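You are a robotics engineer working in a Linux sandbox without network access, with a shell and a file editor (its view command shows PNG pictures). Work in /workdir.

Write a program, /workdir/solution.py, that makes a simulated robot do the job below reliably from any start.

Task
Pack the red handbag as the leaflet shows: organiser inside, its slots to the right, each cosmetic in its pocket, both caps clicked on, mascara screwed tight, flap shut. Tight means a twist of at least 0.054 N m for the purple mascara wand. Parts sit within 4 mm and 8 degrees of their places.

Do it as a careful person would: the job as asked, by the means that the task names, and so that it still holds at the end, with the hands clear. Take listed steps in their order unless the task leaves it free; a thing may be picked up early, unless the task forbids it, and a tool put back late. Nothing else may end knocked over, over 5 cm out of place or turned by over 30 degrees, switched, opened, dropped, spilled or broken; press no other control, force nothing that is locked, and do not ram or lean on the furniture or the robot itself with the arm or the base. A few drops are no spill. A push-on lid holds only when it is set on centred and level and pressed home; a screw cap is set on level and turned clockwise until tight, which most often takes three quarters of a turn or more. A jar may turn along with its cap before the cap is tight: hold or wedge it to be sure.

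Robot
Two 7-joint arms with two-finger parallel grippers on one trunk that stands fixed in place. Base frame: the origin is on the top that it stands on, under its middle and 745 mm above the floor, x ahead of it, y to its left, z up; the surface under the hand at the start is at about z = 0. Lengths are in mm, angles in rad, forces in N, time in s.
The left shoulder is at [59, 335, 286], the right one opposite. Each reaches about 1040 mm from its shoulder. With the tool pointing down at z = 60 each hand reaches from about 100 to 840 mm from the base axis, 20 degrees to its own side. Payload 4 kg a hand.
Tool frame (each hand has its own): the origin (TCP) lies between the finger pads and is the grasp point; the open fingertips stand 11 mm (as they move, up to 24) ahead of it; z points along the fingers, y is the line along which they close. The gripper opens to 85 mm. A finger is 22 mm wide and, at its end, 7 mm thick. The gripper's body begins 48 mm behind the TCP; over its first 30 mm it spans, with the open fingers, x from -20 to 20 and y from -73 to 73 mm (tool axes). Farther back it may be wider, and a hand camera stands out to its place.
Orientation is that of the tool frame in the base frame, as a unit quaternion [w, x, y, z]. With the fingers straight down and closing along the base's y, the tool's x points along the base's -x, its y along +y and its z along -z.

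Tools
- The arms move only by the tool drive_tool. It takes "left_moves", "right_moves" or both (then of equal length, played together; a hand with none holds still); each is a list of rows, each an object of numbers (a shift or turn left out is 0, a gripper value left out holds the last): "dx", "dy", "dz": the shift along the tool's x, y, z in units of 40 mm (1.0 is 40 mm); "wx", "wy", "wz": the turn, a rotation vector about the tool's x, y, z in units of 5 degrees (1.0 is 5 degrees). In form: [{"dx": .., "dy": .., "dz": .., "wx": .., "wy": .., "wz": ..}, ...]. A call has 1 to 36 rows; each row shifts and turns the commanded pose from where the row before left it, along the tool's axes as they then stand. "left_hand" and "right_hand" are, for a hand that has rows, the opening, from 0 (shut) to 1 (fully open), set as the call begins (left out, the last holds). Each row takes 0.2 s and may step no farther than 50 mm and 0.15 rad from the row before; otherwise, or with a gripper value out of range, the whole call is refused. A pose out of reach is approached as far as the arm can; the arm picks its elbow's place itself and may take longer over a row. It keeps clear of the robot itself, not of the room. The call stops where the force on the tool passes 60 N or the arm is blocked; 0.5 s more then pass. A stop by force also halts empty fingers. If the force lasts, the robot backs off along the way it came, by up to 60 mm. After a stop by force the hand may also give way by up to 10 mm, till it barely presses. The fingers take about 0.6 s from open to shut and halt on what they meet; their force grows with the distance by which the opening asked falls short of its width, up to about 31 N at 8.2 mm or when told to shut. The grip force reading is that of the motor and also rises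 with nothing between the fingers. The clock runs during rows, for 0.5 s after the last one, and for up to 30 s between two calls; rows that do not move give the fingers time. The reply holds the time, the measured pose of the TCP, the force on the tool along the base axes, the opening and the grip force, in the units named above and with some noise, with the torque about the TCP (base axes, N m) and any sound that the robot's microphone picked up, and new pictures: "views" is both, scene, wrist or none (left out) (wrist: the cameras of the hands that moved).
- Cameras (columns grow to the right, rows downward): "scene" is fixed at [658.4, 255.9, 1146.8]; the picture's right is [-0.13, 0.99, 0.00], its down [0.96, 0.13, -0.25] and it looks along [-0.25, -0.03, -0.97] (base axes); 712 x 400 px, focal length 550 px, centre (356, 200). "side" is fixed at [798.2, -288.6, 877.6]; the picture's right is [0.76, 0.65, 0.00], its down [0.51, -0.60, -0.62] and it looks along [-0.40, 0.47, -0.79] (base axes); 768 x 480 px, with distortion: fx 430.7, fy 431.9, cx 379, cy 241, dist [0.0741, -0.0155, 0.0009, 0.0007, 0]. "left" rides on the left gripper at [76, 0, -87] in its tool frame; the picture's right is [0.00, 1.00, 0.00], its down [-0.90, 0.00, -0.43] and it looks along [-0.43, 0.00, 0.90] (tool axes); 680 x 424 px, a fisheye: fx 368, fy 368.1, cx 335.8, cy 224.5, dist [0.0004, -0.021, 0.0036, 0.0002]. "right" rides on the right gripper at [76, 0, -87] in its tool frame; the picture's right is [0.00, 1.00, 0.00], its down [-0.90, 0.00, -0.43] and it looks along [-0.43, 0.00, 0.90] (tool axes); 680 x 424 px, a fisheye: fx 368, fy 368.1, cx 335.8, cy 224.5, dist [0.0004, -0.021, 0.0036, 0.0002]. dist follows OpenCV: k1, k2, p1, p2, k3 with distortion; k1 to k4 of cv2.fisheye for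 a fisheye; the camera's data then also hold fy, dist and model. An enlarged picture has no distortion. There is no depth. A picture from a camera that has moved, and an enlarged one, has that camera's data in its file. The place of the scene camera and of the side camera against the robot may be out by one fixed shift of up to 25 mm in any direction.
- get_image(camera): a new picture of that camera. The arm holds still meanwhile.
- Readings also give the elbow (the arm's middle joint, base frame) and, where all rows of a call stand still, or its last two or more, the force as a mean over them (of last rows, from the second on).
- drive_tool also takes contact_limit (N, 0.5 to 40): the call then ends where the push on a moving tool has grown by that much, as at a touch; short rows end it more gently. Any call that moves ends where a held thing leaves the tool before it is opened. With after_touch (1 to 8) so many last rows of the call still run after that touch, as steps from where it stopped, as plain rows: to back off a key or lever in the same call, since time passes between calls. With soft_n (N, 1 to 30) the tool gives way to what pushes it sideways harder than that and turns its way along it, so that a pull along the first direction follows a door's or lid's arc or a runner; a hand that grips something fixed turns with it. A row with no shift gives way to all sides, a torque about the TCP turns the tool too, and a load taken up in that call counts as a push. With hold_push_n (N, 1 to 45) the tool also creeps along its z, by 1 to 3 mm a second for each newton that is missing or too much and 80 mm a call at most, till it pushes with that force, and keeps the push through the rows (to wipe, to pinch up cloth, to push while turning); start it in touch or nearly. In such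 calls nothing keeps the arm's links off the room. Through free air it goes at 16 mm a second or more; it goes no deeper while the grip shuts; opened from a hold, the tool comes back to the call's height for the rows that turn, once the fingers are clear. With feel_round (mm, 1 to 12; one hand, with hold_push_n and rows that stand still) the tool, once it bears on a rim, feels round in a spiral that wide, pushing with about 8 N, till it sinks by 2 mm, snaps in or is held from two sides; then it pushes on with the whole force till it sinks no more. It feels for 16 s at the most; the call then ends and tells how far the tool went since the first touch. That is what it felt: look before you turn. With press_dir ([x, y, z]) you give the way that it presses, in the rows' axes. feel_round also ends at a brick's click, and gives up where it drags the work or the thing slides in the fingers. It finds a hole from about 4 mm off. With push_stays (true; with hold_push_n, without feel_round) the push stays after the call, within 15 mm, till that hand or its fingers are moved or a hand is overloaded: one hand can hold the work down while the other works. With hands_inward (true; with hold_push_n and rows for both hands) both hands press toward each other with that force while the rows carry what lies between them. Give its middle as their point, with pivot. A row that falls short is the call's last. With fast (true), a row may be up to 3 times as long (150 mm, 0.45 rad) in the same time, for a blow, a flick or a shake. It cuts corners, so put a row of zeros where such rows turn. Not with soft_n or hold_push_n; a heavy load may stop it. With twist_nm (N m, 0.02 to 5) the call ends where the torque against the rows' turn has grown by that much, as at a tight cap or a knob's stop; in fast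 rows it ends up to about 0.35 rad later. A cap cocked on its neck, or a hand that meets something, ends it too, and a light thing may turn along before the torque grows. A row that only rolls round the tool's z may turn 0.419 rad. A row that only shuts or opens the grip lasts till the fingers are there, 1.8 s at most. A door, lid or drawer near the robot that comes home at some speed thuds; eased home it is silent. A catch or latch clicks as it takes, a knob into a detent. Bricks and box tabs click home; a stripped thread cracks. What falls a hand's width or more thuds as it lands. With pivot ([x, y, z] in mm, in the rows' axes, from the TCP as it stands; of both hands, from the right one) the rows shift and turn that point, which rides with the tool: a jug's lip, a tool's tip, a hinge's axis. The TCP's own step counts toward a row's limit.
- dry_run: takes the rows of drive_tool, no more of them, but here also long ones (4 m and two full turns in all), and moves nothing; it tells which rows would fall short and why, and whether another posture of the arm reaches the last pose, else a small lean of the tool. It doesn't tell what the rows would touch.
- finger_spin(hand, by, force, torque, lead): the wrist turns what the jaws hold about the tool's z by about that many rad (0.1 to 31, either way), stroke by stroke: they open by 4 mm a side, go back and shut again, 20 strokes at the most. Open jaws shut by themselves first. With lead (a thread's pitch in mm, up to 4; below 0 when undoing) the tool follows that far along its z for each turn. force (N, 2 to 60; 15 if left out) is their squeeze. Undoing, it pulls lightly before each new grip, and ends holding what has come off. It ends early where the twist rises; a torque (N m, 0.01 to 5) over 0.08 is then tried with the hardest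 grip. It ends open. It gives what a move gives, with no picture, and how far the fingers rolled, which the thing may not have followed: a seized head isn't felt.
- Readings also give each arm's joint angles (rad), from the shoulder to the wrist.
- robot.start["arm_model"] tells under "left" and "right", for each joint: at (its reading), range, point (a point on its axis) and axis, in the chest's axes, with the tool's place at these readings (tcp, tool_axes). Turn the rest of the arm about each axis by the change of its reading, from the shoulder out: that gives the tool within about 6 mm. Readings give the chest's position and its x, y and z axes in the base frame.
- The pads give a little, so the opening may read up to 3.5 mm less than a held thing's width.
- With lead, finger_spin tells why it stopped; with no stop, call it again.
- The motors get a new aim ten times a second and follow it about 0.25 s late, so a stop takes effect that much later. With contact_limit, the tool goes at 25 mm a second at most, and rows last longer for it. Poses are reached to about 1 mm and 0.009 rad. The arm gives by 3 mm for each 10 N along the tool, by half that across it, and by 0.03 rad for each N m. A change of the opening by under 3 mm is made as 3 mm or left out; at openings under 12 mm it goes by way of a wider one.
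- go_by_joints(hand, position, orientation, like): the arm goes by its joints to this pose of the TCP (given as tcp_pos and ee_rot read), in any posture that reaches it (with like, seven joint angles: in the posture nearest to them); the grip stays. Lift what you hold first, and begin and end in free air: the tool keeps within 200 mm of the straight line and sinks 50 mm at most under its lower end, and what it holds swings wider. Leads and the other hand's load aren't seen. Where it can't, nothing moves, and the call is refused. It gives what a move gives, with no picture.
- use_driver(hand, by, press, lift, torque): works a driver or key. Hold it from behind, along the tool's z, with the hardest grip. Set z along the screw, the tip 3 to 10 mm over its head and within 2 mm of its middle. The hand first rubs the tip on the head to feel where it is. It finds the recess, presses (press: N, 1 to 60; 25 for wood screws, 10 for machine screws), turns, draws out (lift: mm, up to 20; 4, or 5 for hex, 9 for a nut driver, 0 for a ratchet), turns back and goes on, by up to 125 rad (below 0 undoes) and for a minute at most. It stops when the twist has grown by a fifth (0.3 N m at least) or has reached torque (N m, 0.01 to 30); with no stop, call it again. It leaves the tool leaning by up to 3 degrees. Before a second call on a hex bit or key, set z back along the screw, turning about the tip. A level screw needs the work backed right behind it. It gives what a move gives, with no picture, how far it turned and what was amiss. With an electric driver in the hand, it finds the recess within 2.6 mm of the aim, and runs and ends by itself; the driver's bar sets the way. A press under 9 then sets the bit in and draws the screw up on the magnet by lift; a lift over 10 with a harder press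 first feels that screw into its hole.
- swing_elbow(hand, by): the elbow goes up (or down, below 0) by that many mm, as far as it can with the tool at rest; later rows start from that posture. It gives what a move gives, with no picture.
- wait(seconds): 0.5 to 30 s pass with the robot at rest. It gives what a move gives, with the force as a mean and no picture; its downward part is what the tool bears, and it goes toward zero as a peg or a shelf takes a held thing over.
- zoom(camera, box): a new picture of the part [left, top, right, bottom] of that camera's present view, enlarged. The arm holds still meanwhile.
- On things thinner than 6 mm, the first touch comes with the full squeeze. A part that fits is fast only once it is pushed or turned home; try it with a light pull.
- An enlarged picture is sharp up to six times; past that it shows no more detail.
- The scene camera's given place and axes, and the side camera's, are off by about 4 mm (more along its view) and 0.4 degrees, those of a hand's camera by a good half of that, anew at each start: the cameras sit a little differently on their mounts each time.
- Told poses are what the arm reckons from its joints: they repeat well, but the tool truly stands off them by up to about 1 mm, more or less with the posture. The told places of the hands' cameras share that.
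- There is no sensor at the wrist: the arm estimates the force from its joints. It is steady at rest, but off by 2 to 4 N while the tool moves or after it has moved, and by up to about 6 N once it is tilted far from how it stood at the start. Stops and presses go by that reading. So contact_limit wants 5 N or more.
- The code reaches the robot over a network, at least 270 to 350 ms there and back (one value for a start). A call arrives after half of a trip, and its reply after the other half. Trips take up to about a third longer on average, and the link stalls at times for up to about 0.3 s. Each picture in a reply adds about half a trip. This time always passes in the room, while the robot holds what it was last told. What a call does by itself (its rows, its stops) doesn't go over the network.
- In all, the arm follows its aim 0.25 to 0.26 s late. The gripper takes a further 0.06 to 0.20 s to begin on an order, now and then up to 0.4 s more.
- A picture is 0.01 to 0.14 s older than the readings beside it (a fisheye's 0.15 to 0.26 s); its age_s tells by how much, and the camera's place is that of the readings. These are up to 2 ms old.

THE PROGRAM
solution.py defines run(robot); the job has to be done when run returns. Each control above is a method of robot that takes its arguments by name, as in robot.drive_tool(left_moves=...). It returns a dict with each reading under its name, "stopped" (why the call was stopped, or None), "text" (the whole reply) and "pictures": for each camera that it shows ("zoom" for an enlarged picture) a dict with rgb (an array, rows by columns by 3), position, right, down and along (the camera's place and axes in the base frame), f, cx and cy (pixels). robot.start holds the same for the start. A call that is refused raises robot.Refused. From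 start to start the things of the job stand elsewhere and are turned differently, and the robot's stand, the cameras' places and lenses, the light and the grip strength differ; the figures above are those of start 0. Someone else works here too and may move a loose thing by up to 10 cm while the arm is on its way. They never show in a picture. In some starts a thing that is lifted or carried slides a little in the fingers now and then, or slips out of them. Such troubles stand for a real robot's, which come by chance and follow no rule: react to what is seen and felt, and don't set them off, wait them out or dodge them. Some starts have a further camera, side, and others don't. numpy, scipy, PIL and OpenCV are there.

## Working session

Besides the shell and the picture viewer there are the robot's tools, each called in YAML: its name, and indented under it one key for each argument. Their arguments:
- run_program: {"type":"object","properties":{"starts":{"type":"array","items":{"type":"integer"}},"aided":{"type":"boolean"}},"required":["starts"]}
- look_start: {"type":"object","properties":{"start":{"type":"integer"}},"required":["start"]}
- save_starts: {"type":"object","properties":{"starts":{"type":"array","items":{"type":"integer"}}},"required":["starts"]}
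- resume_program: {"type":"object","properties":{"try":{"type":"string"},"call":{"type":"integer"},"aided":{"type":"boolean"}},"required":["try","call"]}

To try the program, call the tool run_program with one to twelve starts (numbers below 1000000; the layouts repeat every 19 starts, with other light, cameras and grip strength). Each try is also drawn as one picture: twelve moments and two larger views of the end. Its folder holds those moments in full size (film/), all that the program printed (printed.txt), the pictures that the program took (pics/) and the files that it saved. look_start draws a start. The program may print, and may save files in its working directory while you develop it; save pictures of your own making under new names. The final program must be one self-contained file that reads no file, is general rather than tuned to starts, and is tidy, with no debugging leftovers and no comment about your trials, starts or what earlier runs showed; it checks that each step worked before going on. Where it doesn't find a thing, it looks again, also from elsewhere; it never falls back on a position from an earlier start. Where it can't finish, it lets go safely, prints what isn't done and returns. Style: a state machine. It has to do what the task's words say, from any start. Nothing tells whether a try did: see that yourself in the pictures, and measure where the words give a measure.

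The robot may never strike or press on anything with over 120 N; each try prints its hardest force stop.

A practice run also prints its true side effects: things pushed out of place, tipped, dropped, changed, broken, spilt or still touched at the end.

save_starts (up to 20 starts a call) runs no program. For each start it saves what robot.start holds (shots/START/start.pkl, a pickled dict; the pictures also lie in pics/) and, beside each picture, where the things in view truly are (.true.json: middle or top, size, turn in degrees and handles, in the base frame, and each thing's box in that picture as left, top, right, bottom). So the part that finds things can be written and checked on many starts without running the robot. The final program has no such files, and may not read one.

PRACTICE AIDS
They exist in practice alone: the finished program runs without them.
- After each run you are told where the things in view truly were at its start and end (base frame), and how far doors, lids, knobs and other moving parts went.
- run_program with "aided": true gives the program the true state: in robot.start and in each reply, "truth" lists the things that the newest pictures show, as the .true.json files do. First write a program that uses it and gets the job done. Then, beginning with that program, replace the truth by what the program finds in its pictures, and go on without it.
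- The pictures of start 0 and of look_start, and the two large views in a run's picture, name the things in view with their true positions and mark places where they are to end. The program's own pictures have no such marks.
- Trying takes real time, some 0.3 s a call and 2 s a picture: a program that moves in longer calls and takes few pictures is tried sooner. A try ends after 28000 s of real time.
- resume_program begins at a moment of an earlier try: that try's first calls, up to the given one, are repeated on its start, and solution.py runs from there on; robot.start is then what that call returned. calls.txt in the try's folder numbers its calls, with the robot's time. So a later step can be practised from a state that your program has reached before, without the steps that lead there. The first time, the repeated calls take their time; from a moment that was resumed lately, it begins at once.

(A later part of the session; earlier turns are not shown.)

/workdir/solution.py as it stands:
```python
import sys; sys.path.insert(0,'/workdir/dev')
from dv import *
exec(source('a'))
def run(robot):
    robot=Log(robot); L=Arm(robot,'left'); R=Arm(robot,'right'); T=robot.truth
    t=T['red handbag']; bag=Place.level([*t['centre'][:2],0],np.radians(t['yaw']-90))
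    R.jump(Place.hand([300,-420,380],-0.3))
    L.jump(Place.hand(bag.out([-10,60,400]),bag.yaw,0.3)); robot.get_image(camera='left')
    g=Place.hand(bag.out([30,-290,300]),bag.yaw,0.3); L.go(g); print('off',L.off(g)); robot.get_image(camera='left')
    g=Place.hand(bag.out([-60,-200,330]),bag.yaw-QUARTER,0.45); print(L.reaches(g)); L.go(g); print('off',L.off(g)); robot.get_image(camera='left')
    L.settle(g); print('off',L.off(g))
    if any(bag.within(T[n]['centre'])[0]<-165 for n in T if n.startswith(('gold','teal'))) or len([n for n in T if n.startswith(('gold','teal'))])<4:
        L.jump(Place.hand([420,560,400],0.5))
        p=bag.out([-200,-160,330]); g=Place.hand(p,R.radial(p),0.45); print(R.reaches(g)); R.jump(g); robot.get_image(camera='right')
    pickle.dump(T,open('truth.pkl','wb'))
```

View /workdir/my/a.png

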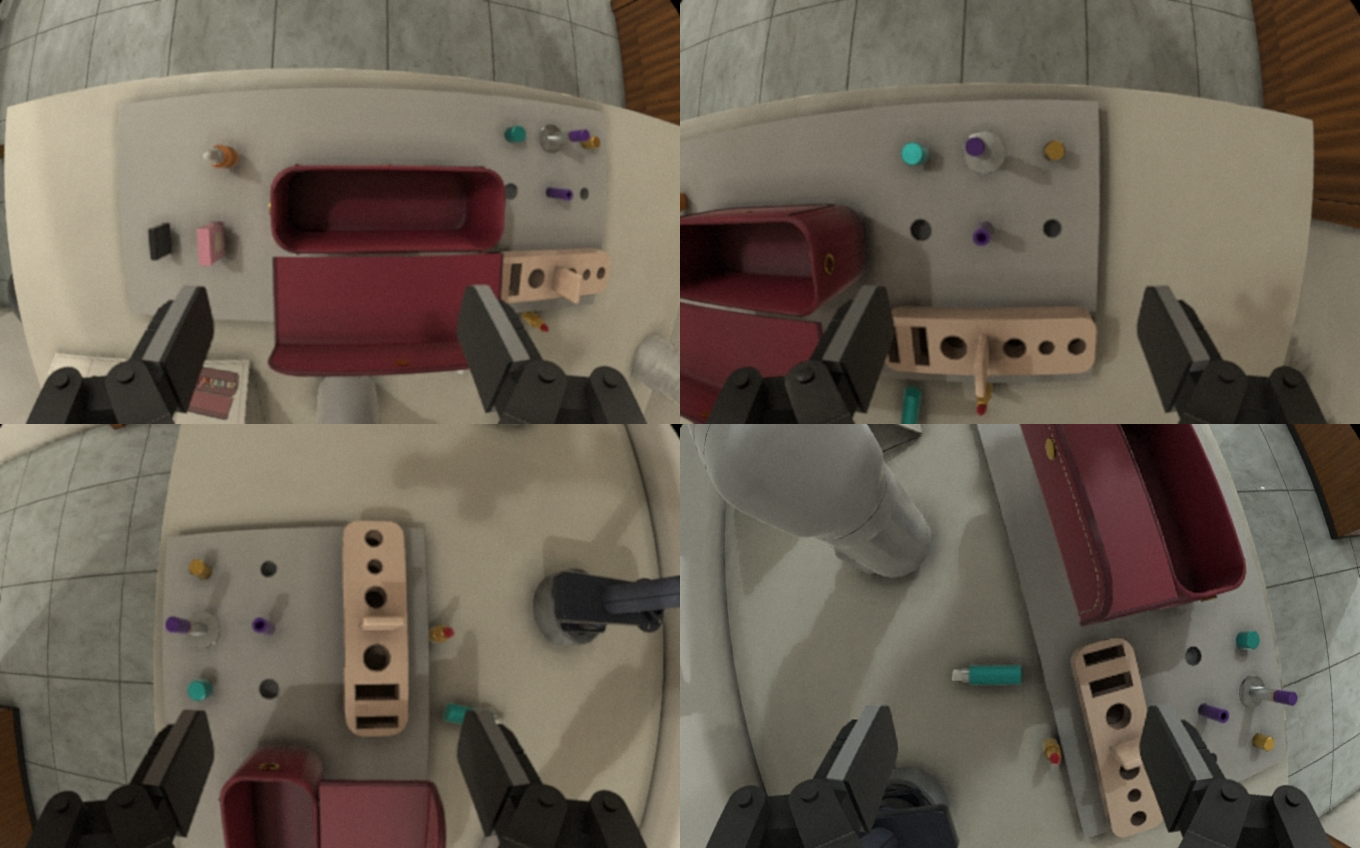

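```bash
cd /workdir && ls runs runs/011_start17; for r in 010 011 012 015; do echo "=== $r"; cat runs/${r}_start17/solution.py 2>/dev/null || cat runs/${r}_start17/*.py; done
```

```text
runs:
002_start16
003_start0
004_start12
005_start17
006_start17
007_start12
008_start12
009_start4
010_start17
011_start17
012_start17
013_start17
014_start17
015_start17
016_start17
017_start17
018_start17
019_start17
020_start17
021_start17
022_start17
023_start17
024_start17
025_start17
026_start19
026_start21
026_start22
026_start23
026_start24
026_start25
026_start26
026_start28
026_start29
026_start30
026_start31
026_start32

runs/011_start17:
calls.txt
film
film.png
ov00.png
ov01.png
ov02.png
ov03.png
pics
printed.txt
shot000.pkl
shot001.pkl
shot002.pkl
shot003.pkl
shot004.pkl
shot005.pkl
shot006.pkl
shot007.pkl
shot008.pkl
shot009.pkl
shot010.pkl
shot011.pkl
shot012.pkl
shot013.pkl
solution.py
=== 010
exec(open('/workdir/dev/exp.py').read())
def run(robot):
    x=X(robot); L=x.L
    x.R.jump([330,-400,400],0.); L.jump([330,290,330],0.)
    bag=x.bag(); V=[]
    for psi in (0,-1.5,-2.9):
        o=x.true(ORGANISER); x.travel(at_height(o.origin-40*heading(psi),230),psi,230,settle=2); V.append(x.zoom(corners(ORGANISER,o)))
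    o,sh=fit_place(V,ORGANISER,o,[3,3,0,0,0,.03],x.screen,(6,4,2,1,.6),[3,3,3,.006,.006,.006]); print('org',o.origin,o.yaw,sh,list(x.mount))
    x.travel(at_height(o.origin,190),o.yaw,230,opening=30,settle=2)
    o=x.true(ORGANISER); v=x.zoom(corners(ORGANISER,o)); o,sh=fit_place([v],ORGANISER,o,[3,3,0,0,0,.03],x.screen); print('org',o.origin,o.yaw,sh)
    L.go(o.out([0,0,96]),tool_axes(o.yaw),step=20,settle=2); L.grip(0)
    rel=Place(L.aim_p,L.aim_r).inverse()@o
    x.travel(at_height(bag.origin,260),bag.yaw,310,settle=2)
    h=Place(*L.pose())@rel
    v=x.zoom(corners(ORGANISER,h)); h2,sh=fit_place([v],ORGANISER,h,[3,1,3,.01,.05,.01],x.screen); print('held',h.within(h2.origin),np.degrees(unrot(h.axes.T@h2.axes)),sh)
    B=Bag(); b2,sh=fit_place([v],B,bag,[3,3,0,0,0,.02],x.screen); print('bag',b2.origin,b2.yaw,sh); x.draw(v,(ORGANISER,h2),(B,b2))
    L.go(at_height(bag.origin,140),step=25); L.go(at_height(bag.origin,105),step=4,contact_limit=6); print(L.pose()[0][2]-96)
    L.grip(30); L.go(at_height(bag.origin,230),step=30,settle=2)
    x.tell(ORGANISER)
    o=x.true(ORGANISER); v=x.zoom(corners(ORGANISER,o)); o,sh=fit_place([v],ORGANISER,o,[3,3,3,0,0,.03],x.screen); print('org',o.origin,o.yaw,sh); x.draw(v,(ORGANISER,o))
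    for th in (PERFUME,MASCARA,LIPSTICK):
        t=x.true(th); psi=bag.yaw if th is PERFUME else bag.yaw-rad(90)
        w=th.width_at(th.grip+4)
        x.travel(at_height(t.origin,150),psi,230,opening=w+14,settle=2)
        v=x.zoom(corners(th,t)); t,sh=fit_place([v],th,t,[3,3,0,0,0,0],x.screen); print(th.name,t.origin,sh); x.draw(v,(th,t))
        L.go(t.out([0,0,th.grip+23.7]),step=20,settle=2); L.grip(0)
        rel=Place(L.aim_p,L.aim_r).inverse()@t
        goal=o.out([0,POCKETS[th],DECK]); psi=o.yaw+rad(90); up=th.grip+23.7
        x.travel(goal+[0,0,up+25],psi,260,settle=3)
        h=Place(*L.pose())@rel
        v=x.zoom(np.r_[corners(th,h),o.out([[-30,-116,DECK],[30,-116,DECK],[30,-15,DECK],[-30,-15,DECK]])])
        h2,sh=fit_place([v],th,h,[1,1,1,.02,.02,0],x.screen); print('held',h2.origin-h.origin,np.degrees(unrot(h2.axes@h.axes.T)),sh)
        o2,sh=fit_place([v],ORGANISER,o,[2,2,0.5,0,0,.005],x.screen,(2,1,.6)); print('org',o2.origin,o2.yaw,sh); x.draw(v,(ORGANISER,o2),(th,h2))
        d=o2.out([0,POCKETS[th],DECK])-h2.origin; print('shift',d)
        L.go(L.aim_p+[d[0],d[1],d[2]+4],step=15,settle=2)
        L.go(at_height(L.aim_p,93+23.7),step=3,contact_limit=6)
        L.grip(w+5); L.go(at_height(L.aim_p,200),step=25); x.tell(th,ORGANISER)
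=== 011
exec(open('/workdir/dev/exp.py').read())
def run(robot):
    x=X(robot,[-0.539,-0.548,-2.41,0.00162,0.00022,-0.00017]); L=x.L
    x.robot.get_image(camera='scene'); x.robot.get_image(camera='side')
    o=Place.level(349.8,287.3,28.1,-0.0157)
    bag=x.bag()
    for cap,th,seat,side in ((PERFUME_CAP,PERFUME,56,90),(LIPSTICK_CAP,LIPSTICK,34,90)):
        t=x.true(cap); psi=bag.yaw+rad(90) if cap is PERFUME_CAP else bag.yaw+rad(90)
        w=cap.width_at(cap.grip)
        x.travel(at_height(t.origin,140),psi,230,opening=w+14,settle=2)
        v=x.zoom(corners(cap,t)); t,sh=fit_place([v],cap,t,[3,3,0,0,0,0],x.screen); print(cap.name,t.origin,sh); x.draw(v,(cap,t))
        L.go(t.out([0,0,cap.grip+23.7]),step=20,settle=2); L.grip(0)
        rel=Place(L.aim_p,L.aim_r).inverse()@t
        b=Place(o.out([0,POCKETS[th],7]),o.axes); psi=o.yaw+rad(side); up=cap.grip+23.7
        x.travel(b.origin+[0,0,th.length+up+15],psi,250,settle=3)
        h=Place(*L.pose())@rel
        v=x.zoom(np.r_[corners(cap,h),corners(th,b)])
        h2,sh=fit_place([v],cap,h,[1,1,1,.02,.02,0],x.screen); print('held',h2.origin-h.origin,np.degrees(unrot(h2.axes@h.axes.T)),sh)
        b2,sh=fit_place([v],th,b,[2,2,0.2,0.01,0.01,0],x.screen,(2,1,.6)); print('body',b2.origin,np.degrees(unrot(b2.axes@b.axes.T)),sh); x.draw(v,(th,b2),(cap,h2))
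        d=b2.out([0,0,th.length])-h2.origin; print('shift',d)
        L.go(L.aim_p+[d[0],d[1],d[2]+3],step=15,settle=2)
        L.go(at_height(L.aim_p,b.origin[2]+seat+up-3),step=3,contact_limit=6); print('bottom at',L.pose()[0][2]-up-b.origin[2])
        x.zoom(np.r_[corners(cap,h),corners(th,b)])
        for k in range(5):
            L.go(L.aim_p-[0,0,1.5],step=3,settle=3); print('bottom at',L.pose()[0][2]-up-b.origin[2])
            if 'click' in L.heard.lower() or abs(L.read('contact_force')[2])>25: break
        x.tell(cap,th)
        L.grip(w+8); L.go(at_height(L.aim_p,200),step=25); x.tell(cap,th,ORGANISER)
        x.zoom(np.r_[corners(cap,h),corners(th,b)])
=== 012
exec(open('/workdir/dev/exp.py').read())
def run(robot):
    x=X(robot,[-0.539,-0.548,-2.41,0.00162,0.00022,-0.00017]); L=x.L
    x.robot.get_image(camera='scene'); x.robot.get_image(camera='side')
    o=Place.level(349.8,287.3,28.1,-0.0157)
    bag=x.bag()
    L.jump([400,100,260],rad(90))
    cap,th=WAND,MASCARA; cap.grip=69
    t=x.true(cap); psi=bag.yaw+rad(90)
    w=16
    x.travel(at_height(t.origin,170),psi,230,opening=w+14,settle=2)
    v=x.zoom(corners(cap,t)); t,sh=fit_place([v],cap,t,[3,3,1,0,0,0],x.screen); print(cap.name,t.origin,sh); x.draw(v,(cap,t))
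    L.go(t.out([0,0,cap.grip+23.7]),step=20,settle=2); L.grip(0)
    rel=Place(L.aim_p,L.aim_r).inverse()@t
    b=Place(o.out([0,POCKETS[th],7]),o.axes); psi=o.yaw-rad(90); up=cap.grip+23.7
    L.go(L.aim_p+[0,0,60],step=15)
    x.travel(b.origin+[0,0,th.length+up+25],psi,270,settle=3)
    h=Place(*L.pose())@rel
    v=x.zoom(np.r_[corners(cap,h),corners(th,b)])
    h2,sh=fit_place([v],cap,h,[1,1,1,.02,.02,0],x.screen); print('held',h2.origin-h.origin,np.degrees(unrot(h2.axes@h.axes.T)),sh)
    b2,sh=fit_place([v],th,b,[2,2,0.2,0.01,0.01,0],x.screen,(2,1,.6)); print('body',b2.origin,np.degrees(unrot(b2.axes@b.axes.T)),sh); x.draw(v,(th,b2),(cap,h2))
    d=b2.out([0,0,th.length])-h2.origin; print('shift',d)
    L.go(L.aim_p+[d[0],d[1],d[2]+3],step=15,settle=2)
    x.zoom(np.r_[corners(cap,h),corners(th,b)])
    L.go(at_height(L.aim_p,b.origin[2]+up+5),step=3,contact_limit=6); print('bottom at',L.pose()[0][2]-up-b.origin[2])
    x.zoom(np.r_[corners(cap,h),corners(th,b)])
    x.tell(cap,th)
    for k in range(3):
        r=L.call('finger_spin',hand='left',by=3.0,force=20,torque=0.07,lead=2.0); print(r['text'])
        x.tell(cap,th,ORGANISER)
        x.zoom(np.r_[corners(cap,h),corners(th,b)])
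=== 015
exec(open('/workdir/dev/exp.py').read())
def run(robot):
    x=X(robot,[-0.539,-0.548,-2.41,0.00162,0.00022,-0.00017]); L=x.L
    def st():
        v=x.robot.v; x.robot.v=False; x.robot.get_image(camera='left'); x.robot.v=v
        w,m,o=x.T['purple mascara wand'],x.T['purple mascara'],x.T['beige organiser']
        print('   wand',w['centre'],w['yaw'],w['tilt'],w['foot_top_z'],'tube',m['yaw'],m['centre'],'rel',(m['yaw']-w['yaw'])%360,'org',o['centre'],o['yaw'],'j7',L.read('joint angles')[6],'tcp',L.pose()[0],'F',L.read('contact_force'))
    st(); x.robot.v=False
    home=np.array([349.4,223.6,145.5])
    def roll(deg,n,**k): return L.drive([{'wz':deg/5/n}]*n,**k)
    def unload():
        f=L.read('contact_force')[2]; L.drive([{'dz':-(f*0.32+1)/40},{},{}])
    def rewind(deg):
        L.grip(24); L.drive([{'dz':-2/40},{},{}]); roll(-deg,12); L.drive([{}]*2)
        for k in range(2):
            p,a=L.pose(); d=a.T@(home-p)/40; L.drive([dict(dx=d[0],dy=d[1],dz=d[2]),{},{}])
        L.grip(0)
    for stroke in range(5):
        rewind(150 if stroke==0 else 260)
        L.drive([{}]*4,hold_push_n=8)
        roll(260,14,hold_push_n=8); st(); unload()
    for f in (4,8,12,16,20,0):
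        rewind(260)
        M=[]
        if f: L.drive([{}]*4,hold_push_n=f)
        else: L.grip(24)
        for k in range(13):
            roll(20,2,**({'hold_push_n':f} if f else {})); M.append(L.read('moment')[2])
            if 'heard' in L.heard: print(extra(L.reading))
            if k in(5,12): st()
        print('F',f,'M',M,np.mean(M)); unload(); st()
    L.grip(24); st()
```

```bash
cd /workdir && for r in 016 017 018 019 020 021 025; do echo "=== $r"; cat runs/${r}_start17/solution.py; done; echo; cat runs/020_start17/printed.txt | cut -c1-260 | head -60
```

```text
=== 016
exec(open('/workdir/dev/exp.py').read())
def run(robot):
    x=X(robot,[-0.539,-0.548,-2.41,0.00162,0.00022,-0.00017]); L,R=x.L,x.R
    def st():
        v=x.robot.v; x.robot.v=False; x.robot.get_image(camera='right'); x.robot.v=v
        w,m=x.T['purple mascara wand'],x.T['purple mascara']
        print('   wand',w['centre'],w['yaw'],w['tilt'],w['foot_top_z'],'tube',m['yaw'],m['centre'],'rel',(m['yaw']-w['yaw'])%360,'ML',L.read('moment'),'MR',L.reading['right_moment'],extra(L.reading))
    def roll(deg,n,**k): return L.drive([{'wz':deg/5/n}]*n,**k)
    roll(-150,10); L.drive([{}]*2); L.aim_p,L.aim_r=L.pose()
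    L.go([349.4,223.4,141],settle=2); L.grip(0)
    L.go([349.4,223.4,290],step=15)
    L.jump([400,-20,300],rad(90)); L.drive([{}]*2)
    p=L.pose()[0]; g=p-[0,0,23.7+50]
    ax=np.array([[0,0,-1.],[-1,0,0],[0,1,0]]).T
    ax=about_z(rad(-30))@ax
    q=Rotation.from_matrix(ax).as_quat()
    R.reading=L.reading
    R.call('go_by_joints',hand='right',position=(g-ax[:,2]*90).tolist(),orientation=[q[3],*q[:3]])
    R.aim_p,R.aim_r=R.pose()
    def rel(d): R.drive([dict(dx=d[0]/40/4,dy=d[1]/40/4,dz=d[2]/40/4)]*4+[{},{}])
    R.grip(40); x.robot.get_image(camera='right'); m=x.T['purple mascara']; print(m)
    pr,ar=R.pose(); rel(ar.T@(np.array([m['centre'][0]-0.7,m['centre'][1],g[2]])-pr)); R.grip(0); st()
    for k in range(4): roll(-10,2); L.drive([{}]*2); st()
    for k in range(22): roll(5,2); L.drive([{}]*2); st()
=== 017
exec(open('/workdir/dev/exp.py').read())
def run(robot):
    x=X(robot,[-0.539,-0.548,-2.41,0.00162,0.00022,-0.00017]); L,R=x.L,x.R
    def st():
        v=x.robot.v; x.robot.v=False; x.robot.get_image(camera='right'); x.robot.v=v
        w,m=x.T['purple mascara wand'],x.T['purple mascara']
        print('   wand',w['centre'],w['yaw'],w['tilt'],w['foot_top_z'],'tube',m['yaw'],m['centre'],'rel',(m['yaw']-w['yaw'])%360,'ML',L.read('moment'),'MR',L.reading['right_moment'],extra(L.reading))
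    def roll(deg,n,**k): return L.drive([{'wz':deg/5/n}]*n,**k)
    roll(-150,10); L.drive([{}]*2); L.aim_p,L.aim_r=L.pose()
    L.go([349.4,223.4,141],settle=2); L.grip(0)
    L.go([349.4,223.4,290],step=15)
    L.jump([520,150,305],rad(60)); L.drive([{}]*2)
    p=L.pose()[0]; g=p-[0,0,23.7+50]
    R.reading=L.reading
    R.jump(g-heading(rad(60))*70,rad(60),rad(90))
    R.aim_p,R.aim_r=R.pose()
    def rel(d): R.drive([dict(dx=d[0]/40/4,dy=d[1]/40/4,dz=d[2]/40/4)]*4+[{},{}])
    R.grip(40); x.robot.get_image(camera='right'); m=x.T['purple mascara']; print(m)
    pr,ar=R.pose(); rel(ar.T@(np.array([m['centre'][0]-0.7,m['centre'][1],g[2]])-pr)); R.grip(0); st()
    for k in range(4): roll(-10,2); L.drive([{}]*2); st()
    for k in range(22): roll(5,2); L.drive([{}]*2); st()
=== 018
exec(open('/workdir/dev/exp.py').read())
def run(robot):
    x=X(robot,[-0.539,-0.548,-2.41,0.00162,0.00022,-0.00017]); L=x.L
    def st():
        v=x.robot.v; x.robot.v=False; x.robot.get_image(camera='left'); x.robot.v=v
        w,m,o=x.T['purple mascara wand'],x.T['purple mascara'],x.T['beige organiser']
        print('   wand',w['centre'],w['yaw'],w['tilt'],w['foot_top_z'],'tube',m['yaw'],m['centre'],m['tilt'],'rel',(m['yaw']-w['yaw'])%360,'org',o['centre'],o['yaw'],o['tilt'],'tcp',L.pose()[0],'F',L.read('contact_force'),'M',L.read('moment'),extra(L.reading))
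    st(); x.robot.v=False
    def roll(deg,n,**k): return L.drive([{'wz':deg/5/n}]*n,**k)
    def shift(v,**k):
        d=L.pose()[1].T@np.array(v,float)/40/3; L.drive([dict(dx=d[0],dy=d[1],dz=d[2])]*3+[{},{}],**k)
    roll(-240,12); L.drive([{}]*2)
    for k in range(2): shift(np.array([349.4,223.4,145.5])-L.pose()[0])
    L.grip(0); st()
    F=10
    L.drive([{}]*4,hold_push_n=F)
    for s in (2,1,1,1):
        shift([0,s,0],hold_push_n=F); st()
        for k in range(2): roll(20,3,hold_push_n=F); st()
    shift([0,-5,0],hold_push_n=F); st()
    f=L.read('contact_force')[2]; L.drive([{'dz':-(f*0.32+1)/40},{},{}]); L.grip(24); st()
=== 019
exec(open('/workdir/dev/exp.py').read())
def run(robot):
    x=X(robot,[-0.539,-0.548,-2.41,0.00162,0.00022,-0.00017]); L=x.L
    def st():
        v=x.robot.v; x.robot.v=False; x.robot.get_image(camera='left'); x.robot.v=v
        w,m,o=x.T['purple mascara wand'],x.T['purple mascara'],x.T['beige organiser']
        print('   wand',w['centre'],w['yaw'],w['tilt'],w['foot_top_z'],'tube',m['yaw'],m['centre'],m['tilt'],'rel',(m['yaw']-w['yaw'])%360,'org',o['centre'],o['yaw'],o['tilt'],'tcp',L.pose()[0],'F',L.read('contact_force'),'M',L.read('moment'),extra(L.reading))
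    st(); x.robot.v=False
    def roll(deg,n,**k): return L.drive([{'wz':deg/5/n}]*n,**k)
    def shift(v,**k):
        d=L.pose()[1].T@np.array(v,float)/40/3; L.drive([dict(dx=d[0],dy=d[1],dz=d[2])]*3+[{},{}],**k)
    roll(-240,12); L.drive([{}]*2)
    for k in range(2): shift(np.array([349.4,223.4,145.5])-L.pose()[0])
    L.grip(0); st()
    F=10
    L.drive([{}]*4,hold_push_n=F)
    for s in (6,1.5,1.5,1.5,1.5):
        shift([0,s,0],hold_push_n=F); st()
        for k in range(2): roll(20,3,hold_push_n=F); st()
    shift([0,-12,0],hold_push_n=F); st()
    f=L.read('contact_force')[2]; L.drive([{'dz':-(f*0.32+1)/40},{},{}]); L.grip(24); st()
=== 020
exec(open('/workdir/dev/exp.py').read())
def run(robot):
    x=X(robot,[-0.539,-0.548,-2.41,0.00162,0.00022,-0.00017]); L=x.L
    def st():
        v=x.robot.v; x.robot.v=False; x.robot.get_image(camera='left'); x.robot.v=v
        w,m,o=x.T['purple mascara wand'],x.T['purple mascara'],x.T['beige organiser']
        print('   wand',w['centre'],w['yaw'],w['tilt'],w['foot_top_z'],'tube',m['yaw'],m['centre'],m['tilt'],'rel',(m['yaw']-w['yaw'])%360,'org',o['centre'],o['yaw'],o['tilt'],'tcp',L.pose()[0],'F',L.read('contact_force'),'M',L.read('moment'),extra(L.reading))
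    st(); x.robot.v=False
    def roll(deg,n,**k): return L.drive([{'wz':deg/5/n}]*n,**k)
    def shift(v,**k):
        d=L.pose()[1].T@np.array(v,float)/40/3; L.drive([dict(dx=d[0],dy=d[1],dz=d[2])]*3+[{},{}],**k)
    shift([0,0,20]); L.grip(0)
    roll(-240,12); L.drive([{}]*2)
    for k in range(2): shift(np.array([349.4,223.4,159])-L.pose()[0])
    st()
    for F in (15,20,25,30,35):
        L.drive([{}]*6,hold_push_n=F); st()
        for k in range(2): roll(22,3,hold_push_n=F); st()
    shift([0,0,25]); st()
=== 021
exec(open('/workdir/dev/exp.py').read())
def run(robot):
    x=X(robot,[-0.539,-0.548,-2.41,0.00162,0.00022,-0.00017]); L=x.L
    L.drive([{'dz':-1}]*2+[{},{}]); L.jump([350,300,300],0.)
    x.robot.get_image(camera='scene'); x.robot.get_image(camera='side')
    bag=x.bag(); o=x.true(ORGANISER)
    x.travel(at_height(o.origin+[0,20,0],220),bag.yaw+rad(90),250,opening=60,settle=2)
    v=x.zoom(corners(ORGANISER,o)); o,sh=fit_place([v],ORGANISER,o,[3,3,0.3,0,0,.03],x.screen); print('org',o.origin,o.yaw,sh); x.draw(v,(ORGANISER,o))
    for th,turn,w,grip,off in ((COMPACT,90,44,47,-5),(CARTON,0,16,54,0),(SERUM,90,19,57,0)):
        t=x.true(th); psi=bag.yaw+rad(turn); up=grip+tip_reach(w)
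        x.travel(at_height(t.origin,165),psi,250,opening=w+14,settle=2)
        v=x.zoom(corners(th,t)); t,sh=fit_place([v],th,t,[3,3,0,0,0,0.02 if th is not SERUM else 0],x.screen); print(th.name,t.origin,t.yaw,sh); x.draw(v,(th,t))
        L.go(t.out([0,off,up]),step=20,settle=2); L.grip(0)
        rel=Place(L.aim_p,L.aim_r).inverse()@t
        L.go(L.aim_p+[0,0,25],step=10)
        goal=o.out([0,POCKETS[th]+off,DECK]); psi=o.yaw+rad(turn)
        x.travel(goal+[0,0,up+20],psi,270,settle=3)
        h=Place(*L.pose())@rel
        v=x.zoom(np.r_[corners(th,h),o.out([[-30,116,DECK],[30,116,DECK],[30,15,DECK],[-30,15,DECK]])])
        h2,sh=fit_place([v],th,h,[1,1,1,.02,.02,.02 if th is not SERUM else 0],x.screen); print('held',h2.origin-h.origin,np.degrees(unrot(h2.axes@h.axes.T)),sh)
        o2,sh=fit_place([v],ORGANISER,o,[2,2,0.3,0,0,.005],x.screen,(2,1,.6)); print('org',o2.origin,o2.yaw,sh); x.draw(v,(ORGANISER,o2),(th,h2))
        d=o2.out([0,POCKETS[th],DECK])-h2.origin; print('shift',d)
        L.go(L.aim_p+[d[0],d[1],d[2]+4],step=15,settle=2)
        L.go(at_height(L.aim_p,97+tip_reach(w)),step=3,contact_limit=6)
        L.grip(w+3.5); L.go(at_height(L.aim_p,200),step=25); x.tell(th,ORGANISER)
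    x.travel([200,290,330],0.,330,opening=85); x.robot.get_image(camera='left')
    print(x.T['red handbag flap'],x.T['red handbag'])
    x.travel([250,200,300],rad(130),300); x.robot.get_image(camera='left')
    x.robot.zoom(camera='side',box=[300,150,520,330])
=== 025
exec(open('/workdir/dev/exp.py').read())
def run(robot):
    x=X(robot,[-0.539,-0.548,-2.41,0.00162,0.00022,-0.00017]); L=x.L
    x.robot.get_image(camera='side'); bag=x.bag(); bag.origin+=[-1.2,0,0]
    def st():
        v=x.robot.v; x.robot.v=False; r=x.robot.get_image(camera='side'); x.robot.v=v
        f=x.T['red handbag flap']; print('    flap',f['now'],f['handles'],'bag',x.T['red handbag']['centre'],r['text'][-200:] if 'heard' in r['text'] else '')
    psi=bag.yaw
    def at(a):
        u=98.8+11*abs(np.cos(rad(a))); v=np.interp(a,[55,90,172],[62,44,26])
        return bag.out(HINGE+[u*np.cos(rad(a))+v*np.sin(rad(a)),0,u*np.sin(rad(a))-v*np.cos(rad(a))+tip_reach(50)])
    L.jump(at(176)+[0,0,130],psi); L.grip(50)
    L.go(at(176),step=25,settle=2)
    a=176
    for b in (130,90,86,82,78,74,70,66,62,58):
        rows=[];now=(L.aim_p,L.aim_r)
        for c in np.arange(a-2,b-1,-2):
            g=(at(c),L.aim_r); rows+=L.rows_to(now,g,10); now=g
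        L.drive(rows+[{}]*2); L.aim_p=now[0]; a=b; print('want',b); st()
    x.robot.wait(seconds=2); st()
    L.go(L.aim_p+[0,0,60]); st()
    x.robot.zoom(camera='side',box=[300,150,520,330])

   wand [350.0, 223.0, 91.0] 52.0 0 [49.0, 132.0] tube 35.0 [350.0, 223.0, 66.0] 0 rel 343.0 org [351.0, 287.0, 78.0] 89.0 0 tcp [349.2 223.1 143.5] F [1.0, 0.2, -0.2] M [0.17, 0.08, 0.16] 
   wand [350.0, 223.0, 91.0] 52.0 0 [49.0, 132.0] tube 35.0 [350.0, 223.0, 66.0] 0 rel 343.0 org [351.0, 287.0, 78.0] 89.0 0 tcp [348.9 223.6 159.3] F [0.6, 0.2, 0.6] M [0.31, -0.01, 0.21] 
   wand [351.0, 223.0, 90.0] 52.0 1 [49.0, 132.0] tube 35.0 [350.0, 223.0, 66.0] 1 rel 343.0 org [351.0, 287.0, 78.0] 89.0 0 tcp [350.7 223.7 155.5] F [-1.2, -1.0, 15.6] M [0.29, 0.06, 0.11] 
   wand [351.0, 223.0, 90.0] 30.0 0 [49.0, 132.0] tube 17.0 [351.0, 223.0, 66.0] 0 rel 347.0 org [351.0, 287.0, 78.0] 89.0 0 tcp [351.  224.2 155.5] F [-0.6, 0.0, 13.4] M [0.28, 0.07, 0.12] 
   wand [351.0, 223.0, 90.0] 8.0 1 [49.0, 132.0] tube -1.0 [351.0, 223.0, 66.0] 1 rel 351.0 org [352.0, 287.0, 78.0] 89.0 0 tcp [351.2 223.8 155.4] F [-2.3, 0.5, 15.9] M [0.16, 0.04, 0.02] 
   wand [352.0, 223.0, 90.0] 8.0 1 [49.0, 132.0] tube -1.0 [351.0, 223.0, 65.0] 1 rel 351.0 org [352.0, 287.0, 78.0] 89.0 0 tcp [351.4 223.7 155.1] F [-2.3, 1.1, 21.2] M [0.09, 0.17, 0.06] 
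   wand [352.0, 223.0, 90.0] -14.0 0 [49.0, 132.0] tube -16.0 [352.0, 223.0, 65.0] 0 rel 358.0 org [352.0, 287.0, 78.0] 89.0 0 tcp [351.8 223.7 155. ] F [-2.0, 1.5, 22.9] M [0.14, 0.07, 0.07] 
   wand [352.0, 223.0, 90.0] -36.0 1 [49.0, 132.0] tube -37.0 [352.0, 223.0, 66.0] 1 rel 359.0 org [352.0, 287.0, 78.0] 89.0 0 tcp [351.8 223.9 155. ] F [-1.3, 1.4, 18.6] M [0.26, -0.01, -0.02] 
   wand [352.0, 222.0, 90.0] -36.0 1 [48.0, 132.0] tube -37.0 [352.0, 222.0, 65.0] 1 rel 359.0 org [352.0, 287.0, 78.0] 89.0 0 tcp [352.1 223.8 155. ] F [-1.4, 1.5, 24.2] M [0.25, 0.03, -0.02] 
   wand [352.0, 222.0, 90.0] -58.0 1 [48.0, 132.0] tube -58.0 [352.0, 222.0, 65.0] 1 rel 0.0 org [352.0, 287.0, 78.0] 89.0 0 tcp [352.4 223.8 154.9] F [-0.5, 0.0, 26.0] M [0.23, -0.01, -0.01] 
   wand [352.0, 222.0, 90.0] -80.0 1 [48.0, 132.0] tube -80.0 [352.0, 222.0, 65.0] 1 rel 0.0 org [352.0, 287.0, 78.0] 89.0 0 tcp [352.5 223.2 154.8] F [-0.6, 0.3, 24.0] M [0.3, 0.05, 0.2] 
   wand [353.0, 222.0, 90.0] -80.0 1 [48.0, 132.0] tube -80.0 [352.0, 222.0, 65.0] 1 rel 0.0 org [352.0, 286.0, 78.0] 89.0 0 tcp [353.4 223.1 154.7] F [-1.5, 0.4, 29.6] M [0.3, 0.06, 0.19] 
   wand [353.0, 222.0, 90.0] -102.0 1 [48.0, 132.0] tube -102.0 [352.0, 222.0, 65.0] 1 rel 0.0 org [352.0, 286.0, 78.0] 89.0 0 tcp [353.  222.6 154.7] F [-1.3, 1.0, 29.0] M [0.26, 0.09, 0.36] 
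   wand [353.0, 222.0, 90.0] -124.0 1 [48.0, 132.0] tube -124.0 [352.0, 222.0, 65.0] 1 rel 0.0 org [352.0, 286.0, 78.0] 89.0 0 tcp [353.6 222.7 154.6] F [-1.4, 0.1, 30.3] M [0.17, 0.17, 0.15] 
   wand [353.0, 222.0, 90.0] -124.0 1 [48.0, 132.0] tube -124.0 [353.0, 222.0, 65.0] 1 rel 0.0 org [353.0, 286.0, 78.0] 89.0 0 tcp [353.5 222.  154.6] F [-1.3, 0.5, 34.7] M [0.15, 0.11, 0.11] 
   wand [353.0, 222.0, 90.0] -146.0 1 [48.0, 131.0] tube -146.0 [353.0, 223.0, 65.0] 1 rel 0.0 org [353.0, 286.0, 78.0] 89.0 0 tcp [353.2 222.1 154.6] F [-1.2, -0.2, 32.9] M [0.28, 0.37, -0.04] 
   wand [353.0, 222.0, 90.0] -168.0 1 [48.0, 132.0] tube -168.0 [353.0, 223.0, 65.0] 1 rel 0.0 org [353.0, 286.0, 78.0] 89.0 0 tcp [353.1 222.3 154.6] F [-2.1, -0.9, 34.3] M [0.54, 0.29, 0.03] 
   wand [353.0, 223.0, 91.0] -167.0 0 [49.0, 132.0] tube -167.0 [353.0, 223.0, 66.0] 0 rel 0.0 org [353.0, 286.0, 78.0] 89.0 0 tcp [349.7 223.4 165.8] F [0.3, 0.7, -2.0] M [0.12, -0.12, -0.07] 
```

```bash
cd /workdir && grep -v '^ #' runs/017_start17/printed.txt | cut -c1-200 | head -40; echo; grep -v '^ #' runs/015_start17/printed.txt | cut -c1-200 | head -40; ls runs/025_start17; tail -5 runs/025_start17/printed.txt | cut -c1-400
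```

```text
{'name': 'purple mascara', 'centre': [520.0, 149.0, 230.0], 'size': [16.0, 16.0, 62.0], 'yaw': 145.0, 'tilt': 0, 'foot_top_z': [199.0, 262.0]}
   wand [520.0, 150.0, 255.0] 162.0 0 [214.0, 297.0] tube 145.0 [520.0, 150.0, 230.0] rel 343.0 ML [0.37, -0.36, 0.09] MR [0.08, -0.02, 0.0] 
   wand [520.0, 150.0, 255.0] 172.0 0 [214.0, 297.0] tube 145.0 [520.0, 150.0, 230.0] rel 333.0 ML [0.08, -0.18, 0.09] MR [0.4, 0.11, 0.62] 
   wand [520.0, 150.0, 255.0] -178.0 0 [214.0, 297.0] tube 145.0 [520.0, 150.0, 230.0] rel 323.0 ML [0.17, -0.12, 0.17] MR [0.36, 0.11, 0.63] 
   wand [520.0, 150.0, 255.0] -168.0 0 [214.0, 297.0] tube 145.0 [520.0, 150.0, 230.0] rel 313.0 ML [0.12, -0.01, 0.05] MR [0.35, 0.11, 0.62] 
   wand [520.0, 150.0, 255.0] -158.0 0 [214.0, 297.0] tube 145.0 [520.0, 150.0, 230.0] rel 303.0 ML [0.22, -0.11, 0.18] MR [0.38, 0.09, 0.63] 
   wand [520.0, 150.0, 255.0] -163.0 0 [214.0, 297.0] tube 145.0 [520.0, 150.0, 230.0] rel 308.0 ML [-0.01, -0.25, 0.02] MR [0.4, 0.09, 0.63] 
   wand [520.0, 150.0, 255.0] -168.0 0 [214.0, 297.0] tube 145.0 [520.0, 150.0, 230.0] rel 313.0 ML [0.25, -0.13, -0.09] MR [0.4, 0.09, 0.62] 
   wand [520.0, 150.0, 255.0] -173.0 0 [214.0, 297.0] tube 145.0 [520.0, 150.0, 230.0] rel 318.0 ML [0.15, -0.06, 0.04] MR [0.42, 0.08, 0.65] 
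   wand [520.0, 150.0, 255.0] -178.0 0 [214.0, 297.0] tube 145.0 [520.0, 150.0, 230.0] rel 323.0 ML [0.0, 0.03, 0.01] MR [0.42, 0.08, 0.64] 
   wand [520.0, 150.0, 255.0] 178.0 0 [214.0, 297.0] tube 145.0 [520.0, 150.0, 230.0] rel 327.0 ML [0.13, 0.05, -0.11] MR [0.41, 0.07, 0.65] 
   wand [520.0, 150.0, 255.0] 172.0 0 [214.0, 297.0] tube 145.0 [520.0, 150.0, 230.0] rel 333.0 ML [0.1, 0.06, 0.02] MR [0.42, 0.08, 0.64] 
   wand [520.0, 150.0, 255.0] 167.0 0 [214.0, 297.0] tube 145.0 [520.0, 150.0, 230.0] rel 338.0 ML [0.38, 0.23, 0.09] MR [0.42, 0.07, 0.62] 
   wand [520.0, 150.0, 255.0] 162.0 0 [214.0, 297.0] tube 145.0 [520.0, 150.0, 230.0] rel 343.0 ML [0.46, 0.09, 0.02] MR [0.43, 0.07, 0.61] 
   wand [520.0, 150.0, 255.0] 157.0 0 [214.0, 297.0] tube 145.0 [520.0, 150.0, 230.0] rel 348.0 ML [0.31, 0.03, 0.05] MR [0.42, 0.07, 0.57] 
   wand [520.0, 150.0, 255.0] 152.0 0 [214.0, 297.0] tube 145.0 [520.0, 150.0, 230.0] rel 353.0 ML [0.17, 0.1, 0.02] MR [0.43, 0.06, 0.56] 
   wand [520.0, 150.0, 255.0] 148.0 0 [214.0, 297.0] tube 142.0 [520.0, 150.0, 230.0] rel 354.0 ML [0.02, 0.21, 0.1] MR [0.39, 0.08, 0.57] 
   wand [519.0, 149.0, 255.0] 142.0 0 [214.0, 297.0] tube 137.0 [519.0, 149.0, 230.0] rel 355.0 ML [-0.09, 0.09, 0.08] MR [0.4, 0.07, 0.59] 
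   wand [520.0, 149.0, 255.0] 138.0 0 [214.0, 297.0] tube 137.0 [520.0, 149.0, 230.0] rel 359.0 ML [0.09, 0.17, 0.12] MR [0.41, 0.12, 0.5] 
   wand [520.0, 150.0, 256.0] 134.0 1 [214.0, 297.0] tube 134.0 [520.0, 149.0, 231.0] rel 0.0 ML [0.1, 0.15, 0.13] MR [0.34, -0.01, 0.35] 
   wand [520.0, 149.0, 256.0] 132.0 1 [214.0, 297.0] tube 132.0 [519.0, 149.0, 231.0] rel 0.0 ML [0.36, 0.23, 0.24] MR [0.34, 0.01, 0.43] 
   wand [519.0, 149.0, 256.0] 131.0 1 [214.0, 297.0] tube 132.0 [519.0, 149.0, 231.0] rel 1.0 ML [0.3, 0.05, 0.25] MR [0.31, 0.08, 0.61] 
   wand [520.0, 149.0, 256.0] 131.0 1 [214.0, 297.0] tube 132.0 [519.0, 149.0, 231.0] rel 1.0 ML [0.05, -0.09, 0.19] MR [0.41, 0.11, 0.61] 
   wand [520.0, 149.0, 256.0] 131.0 1 [214.0, 297.0] tube 131.0 [520.0, 149.0, 231.0] rel 0.0 ML [-0.03, 0.08, 0.15] MR [0.4, 0.17, 0.52] 
   wand [520.0, 149.0, 256.0] 131.0 1 [214.0, 297.0] tube 131.0 [519.0, 149.0, 231.0] rel 0.0 ML [0.03, 0.14, 0.18] MR [0.37, 0.06, 0.45] 
   wand [520.0, 149.0, 256.0] 131.0 1 [214.0, 297.0] tube 131.0 [520.0, 149.0, 231.0] rel 0.0 ML [-0.01, 0.09, 0.14] MR [0.37, 0.06, 0.34] 
   wand [520.0, 149.0, 256.0] 131.0 1 [214.0, 297.0] tube 131.0 [519.0, 149.0, 231.0] rel 0.0 ML [0.14, -0.08, 0.12] MR [0.32, 0.03, 0.51] 
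   wand [520.0, 149.0, 256.0] 131.0 1 [214.0, 297.0] tube 131.0 [519.0, 149.0, 231.0] rel 0.0 ML [0.1, 0.13, 0.19] MR [0.3, 0.27, 0.51] 

   wand [350.0, 222.0, 95.0] -91.0 0 [54.0, 137.0] tube -91.0 [350.0, 223.0, 66.0] rel 0.0 org [351.0, 287.0, 78.0] 89.0 j7 1.044 tcp [349.8 223.7 146.6] F [-0.9, -0.4, 0.9]
   wand [351.0, 223.0, 94.0] 10.0 1 [52.0, 136.0] tube -96.0 [351.0, 223.0, 66.0] rel 254.0 org [352.0, 287.0, 78.0] 89.0 j7 2.601 tcp [350.6 222.3 144. ] F [-0.3, -1.3, 6.5]
   wand [350.0, 224.0, 93.0] 109.0 2 [51.0, 135.0] tube -104.0 [351.0, 224.0, 66.0] rel 147.0 org [352.0, 287.0, 78.0] 89.0 j7 3.075 tcp [349.9 223.7 143.2] F [1.2, 0.9, 7.6]
   wand [350.0, 223.0, 92.0] -150.0 1 [50.0, 134.0] tube -110.0 [350.0, 223.0, 66.0] rel 40.0 org [352.0, 287.0, 78.0] 89.0 j7 3.074 tcp [350.3 223.  143.3] F [-0.3, 1.9, 5.4]
   wand [351.0, 224.0, 91.0] -50.0 0 [49.0, 132.0] tube -117.0 [351.0, 224.0, 66.0] rel 293.0 org [352.0, 287.0, 78.0] 89.0 j7 3.077 tcp [350.3 224.2 143.1] F [-0.8, 1.2, 6.8]
   wand [350.0, 223.0, 91.0] 52.0 1 [49.0, 132.0] tube 35.0 [350.0, 223.0, 66.0] rel 343.0 org [352.0, 287.0, 78.0] 89.0 j7 3.077 tcp [350.2 223.4 143.3] F [-1.0, 1.5, 5.8]
   wand [350.0, 223.0, 91.0] -68.0 1 [49.0, 132.0] tube -85.0 [350.0, 223.0, 66.0] rel 343.0 org [351.0, 287.0, 78.0] 89.0 j7 1.169 tcp [350.  222.8 145.6] F [-1.1, 0.0, 1.8]
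   wand [351.0, 223.0, 91.0] 152.0 0 [49.0, 132.0] tube 135.0 [351.0, 223.0, 66.0] rel 343.0 org [353.0, 288.0, 78.0] 88.0 j7 3.068 tcp [349.7 223.5 145.3] F [1.1, 2.7, 1.9]
F 4 M [0.08, 0.06, 0.07, 0.14, -0.09, 0.13, 0.22, -0.05, 0.01, 0.25, 0.17, 0.0, 0.22] 0.09307692307692308
   wand [351.0, 223.0, 91.0] 152.0 0 [49.0, 132.0] tube 135.0 [351.0, 223.0, 66.0] rel 343.0 org [353.0, 288.0, 78.0] 88.0 j7 3.051 tcp [349.7 223.4 145.4] F [0.4, 0.9, -0.3]
   wand [351.0, 223.0, 91.0] 33.0 1 [49.0, 132.0] tube 16.0 [351.0, 223.0, 66.0] rel 343.0 org [353.0, 288.0, 78.0] 88.0 j7 1.124 tcp [350.7 223.6 145.2] F [0.5, 0.5, 8.9]
   wand [351.0, 223.0, 91.0] -104.0 1 [49.0, 132.0] tube -121.0 [351.0, 223.0, 66.0] rel 343.0 org [353.0, 288.0, 78.0] 88.0 j7 3.074 tcp [350.4 223.1 144.4] F [0.1, 0.6, 6.8]
F 8 M [0.15, 0.19, 0.12, 0.28, 0.29, 0.22, 0.23, 0.3, 0.31, 0.02, 0.13, -0.11, -0.05] 0.16
   wand [350.0, 223.0, 91.0] -104.0 0 [49.0, 132.0] tube -121.0 [350.0, 223.0, 66.0] rel 343.0 org [353.0, 288.0, 78.0] 88.0 j7 3.056 tcp [349.4 223.  144.6] F [0.2, -0.4, -0.1]
   wand [351.0, 223.0, 90.0] 137.0 1 [49.0, 132.0] tube 124.0 [351.0, 224.0, 66.0] rel 347.0 org [353.0, 288.0, 78.0] 88.0 j7 1.122 tcp [351.1 222.9 143.8] F [1.2, 0.2, 10.7]
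   wand [352.0, 223.0, 90.0] -2.0 1 [49.0, 132.0] tube -16.0 [352.0, 223.0, 66.0] rel 346.0 org [353.0, 288.0, 78.0] 88.0 j7 3.077 tcp [350.8 223.4 142.9] F [0.2, 0.7, 11.9]
F 12 M [0.11, 0.03, 0.19, -0.06, 0.09, 0.14, 0.01, 0.13, 0.0, 0.24, 0.18, 0.25, 0.17] 0.11384615384615385
   wand [351.0, 224.0, 91.0] -2.0 1 [49.0, 132.0] tube -15.0 [351.0, 224.0, 66.0] rel 347.0 org [353.0, 288.0, 78.0] 88.0 j7 3.063 tcp [349.8 224.4 143.5] F [0.3, -1.2, 0.0]
   wand [352.0, 222.0, 90.0] -114.0 2 [48.0, 132.0] tube -123.0 [352.0, 223.0, 66.0] rel 351.0 org [353.0, 287.0, 78.0] 88.0 j7 1.152 tcp [351.1 223.3 141.7] F [-1.3, 0.0, 14.7]
   wand [350.0, 223.0, 90.0] 108.0 2 [49.0, 132.0] tube 99.0 [351.0, 223.0, 66.0] rel 351.0 org [353.0, 287.0, 78.0] 88.0 j7 3.079 tcp [351. 223. 141.] F [0.8, 0.2, 13.0]
F 16 M [0.1, 0.07, 0.0, 0.19, 0.12, -0.11, 0.07, 0.09, 0.1, 0.05, 0.06, -0.03, 0.08] 0.06076923076923076
   wand [349.0, 223.0, 91.0] 108.0 2 [49.0, 133.0] tube 98.0 [350.0, 223.0, 66.0] rel 350.0 org [353.0, 287.0, 78.0] 88.0 j7 3.082 tcp [349.5 223.7 141.5] F [2.6, -1.2, 1.8]
   wand [352.0, 222.0, 90.0] 17.0 1 [49.0, 132.0] tube 11.0 [352.0, 223.0, 66.0] rel 354.0 org [353.0, 287.0, 78.0] 88.0 j7 1.286 tcp [351.2 222.9 136. ] F [-0.8, 1.0, 17.9]
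   wand [352.0, 222.0, 90.0] -117.0 0 [49.0, 132.0] tube -118.0 [352.0, 222.0, 66.0] rel 359.0 org [353.0, 287.0, 78.0] 88.0 j7 3.067 tcp [351.7 222.2 134.2] F [0.2, 0.4, 17.1]
F 20 M [0.26, 0.14, 0.11, 0.22, 0.19, 0.12, 0.17, 0.29, 0.18, -0.04, 0.05, 0.0, 0.17] 0.14307692307692307
   wand [351.0, 222.0, 91.0] -117.0 0 [49.0, 132.0] tube -118.0 [351.0, 222.0, 66.0] rel 359.0 org [353.0, 287.0, 78.0] 88.0 j7 3.079 tcp [350.6 223.  134.6] F [-0.1, 0.1, 3.7]
   wand [350.0, 223.0, 91.0] -117.0 0 [49.0, 132.0] tube -118.0 [350.0, 223.0, 66.0] rel 359.0 org [353.0, 287.0, 78.0] 88.0 j7 1.147 tcp [349.2 223.2 145.1] F [0.9, -0.4, 0.3]
   wand [350.0, 223.0, 91.0] -117.0 0 [49.0, 132.0] tube -118.0 [350.0, 223.0, 66.0] rel 359.0 org [353.0, 287.0, 78.0] 88.0 j7 3.06 tcp [349.8 223.5 145.1] F [-0.4, -0.2, 0.1]
F 0 M [-0.04, 0.04, 0.13, 0.1, 0.18, 0.1, 0.11, 0.02, 0.12, 0.03, -0.09, 0.18, 0.31] 0.09153846153846155
   wand [350.0, 223.0, 91.0] -117.0 0 [49.0, 132.0] tube -118.0 [350.0, 223.0, 66.0] rel 359.0 org [353.0, 287.0, 78.0] 88.0 j7 3.061 tcp [349.6 223.3 146. ] F [-0.2, 0.0, -0.5]
   wand [350.0, 223.0, 91.0] -117.0 0 [49.0, 132.0] tube -118.0 [350.0, 223.0, 66.0] rel 359.0 org [353.0, 287.0, 78.0] 88.0 j7 3.061 tcp [349.6 223.3 146. ] F [-0.2, 0.0, -0.5]
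calls.txt
film
film.png
pics
printed.txt
shot000.pkl
shot001.pkl
shot002.pkl
shot003.pkl
shot004.pkl
shot005.pkl
shot006.pkl
shot007.pkl
shot008.pkl
shot009.pkl
shot010.pkl
shot011.pkl
shot012.pkl
shot013.pkl
solution.py
 #25 wait l 0 {'seconds': 2} [409.4, 285.5, 217.5] F [-1.1, 0.9, 0.9] M [0.14, -0.11, 0.27] op 50.4 0.0   t 508.6
    flap -0.0 [[406.0, 286.0, 78.0]] bag [350.0, 287.0, 80.0] 
 #27 drive l 2  [409.4, 286.3, 277.0] F [0.3, -0.8, -0.6] M [0.39, 0.08, 0.08] op 50.4 0.2   t 510.4
    flap -0.0 [[406.0, 286.0, 78.0]] bag [350.0, 287.0, 80.0] 
 #29 shot 13 side
```

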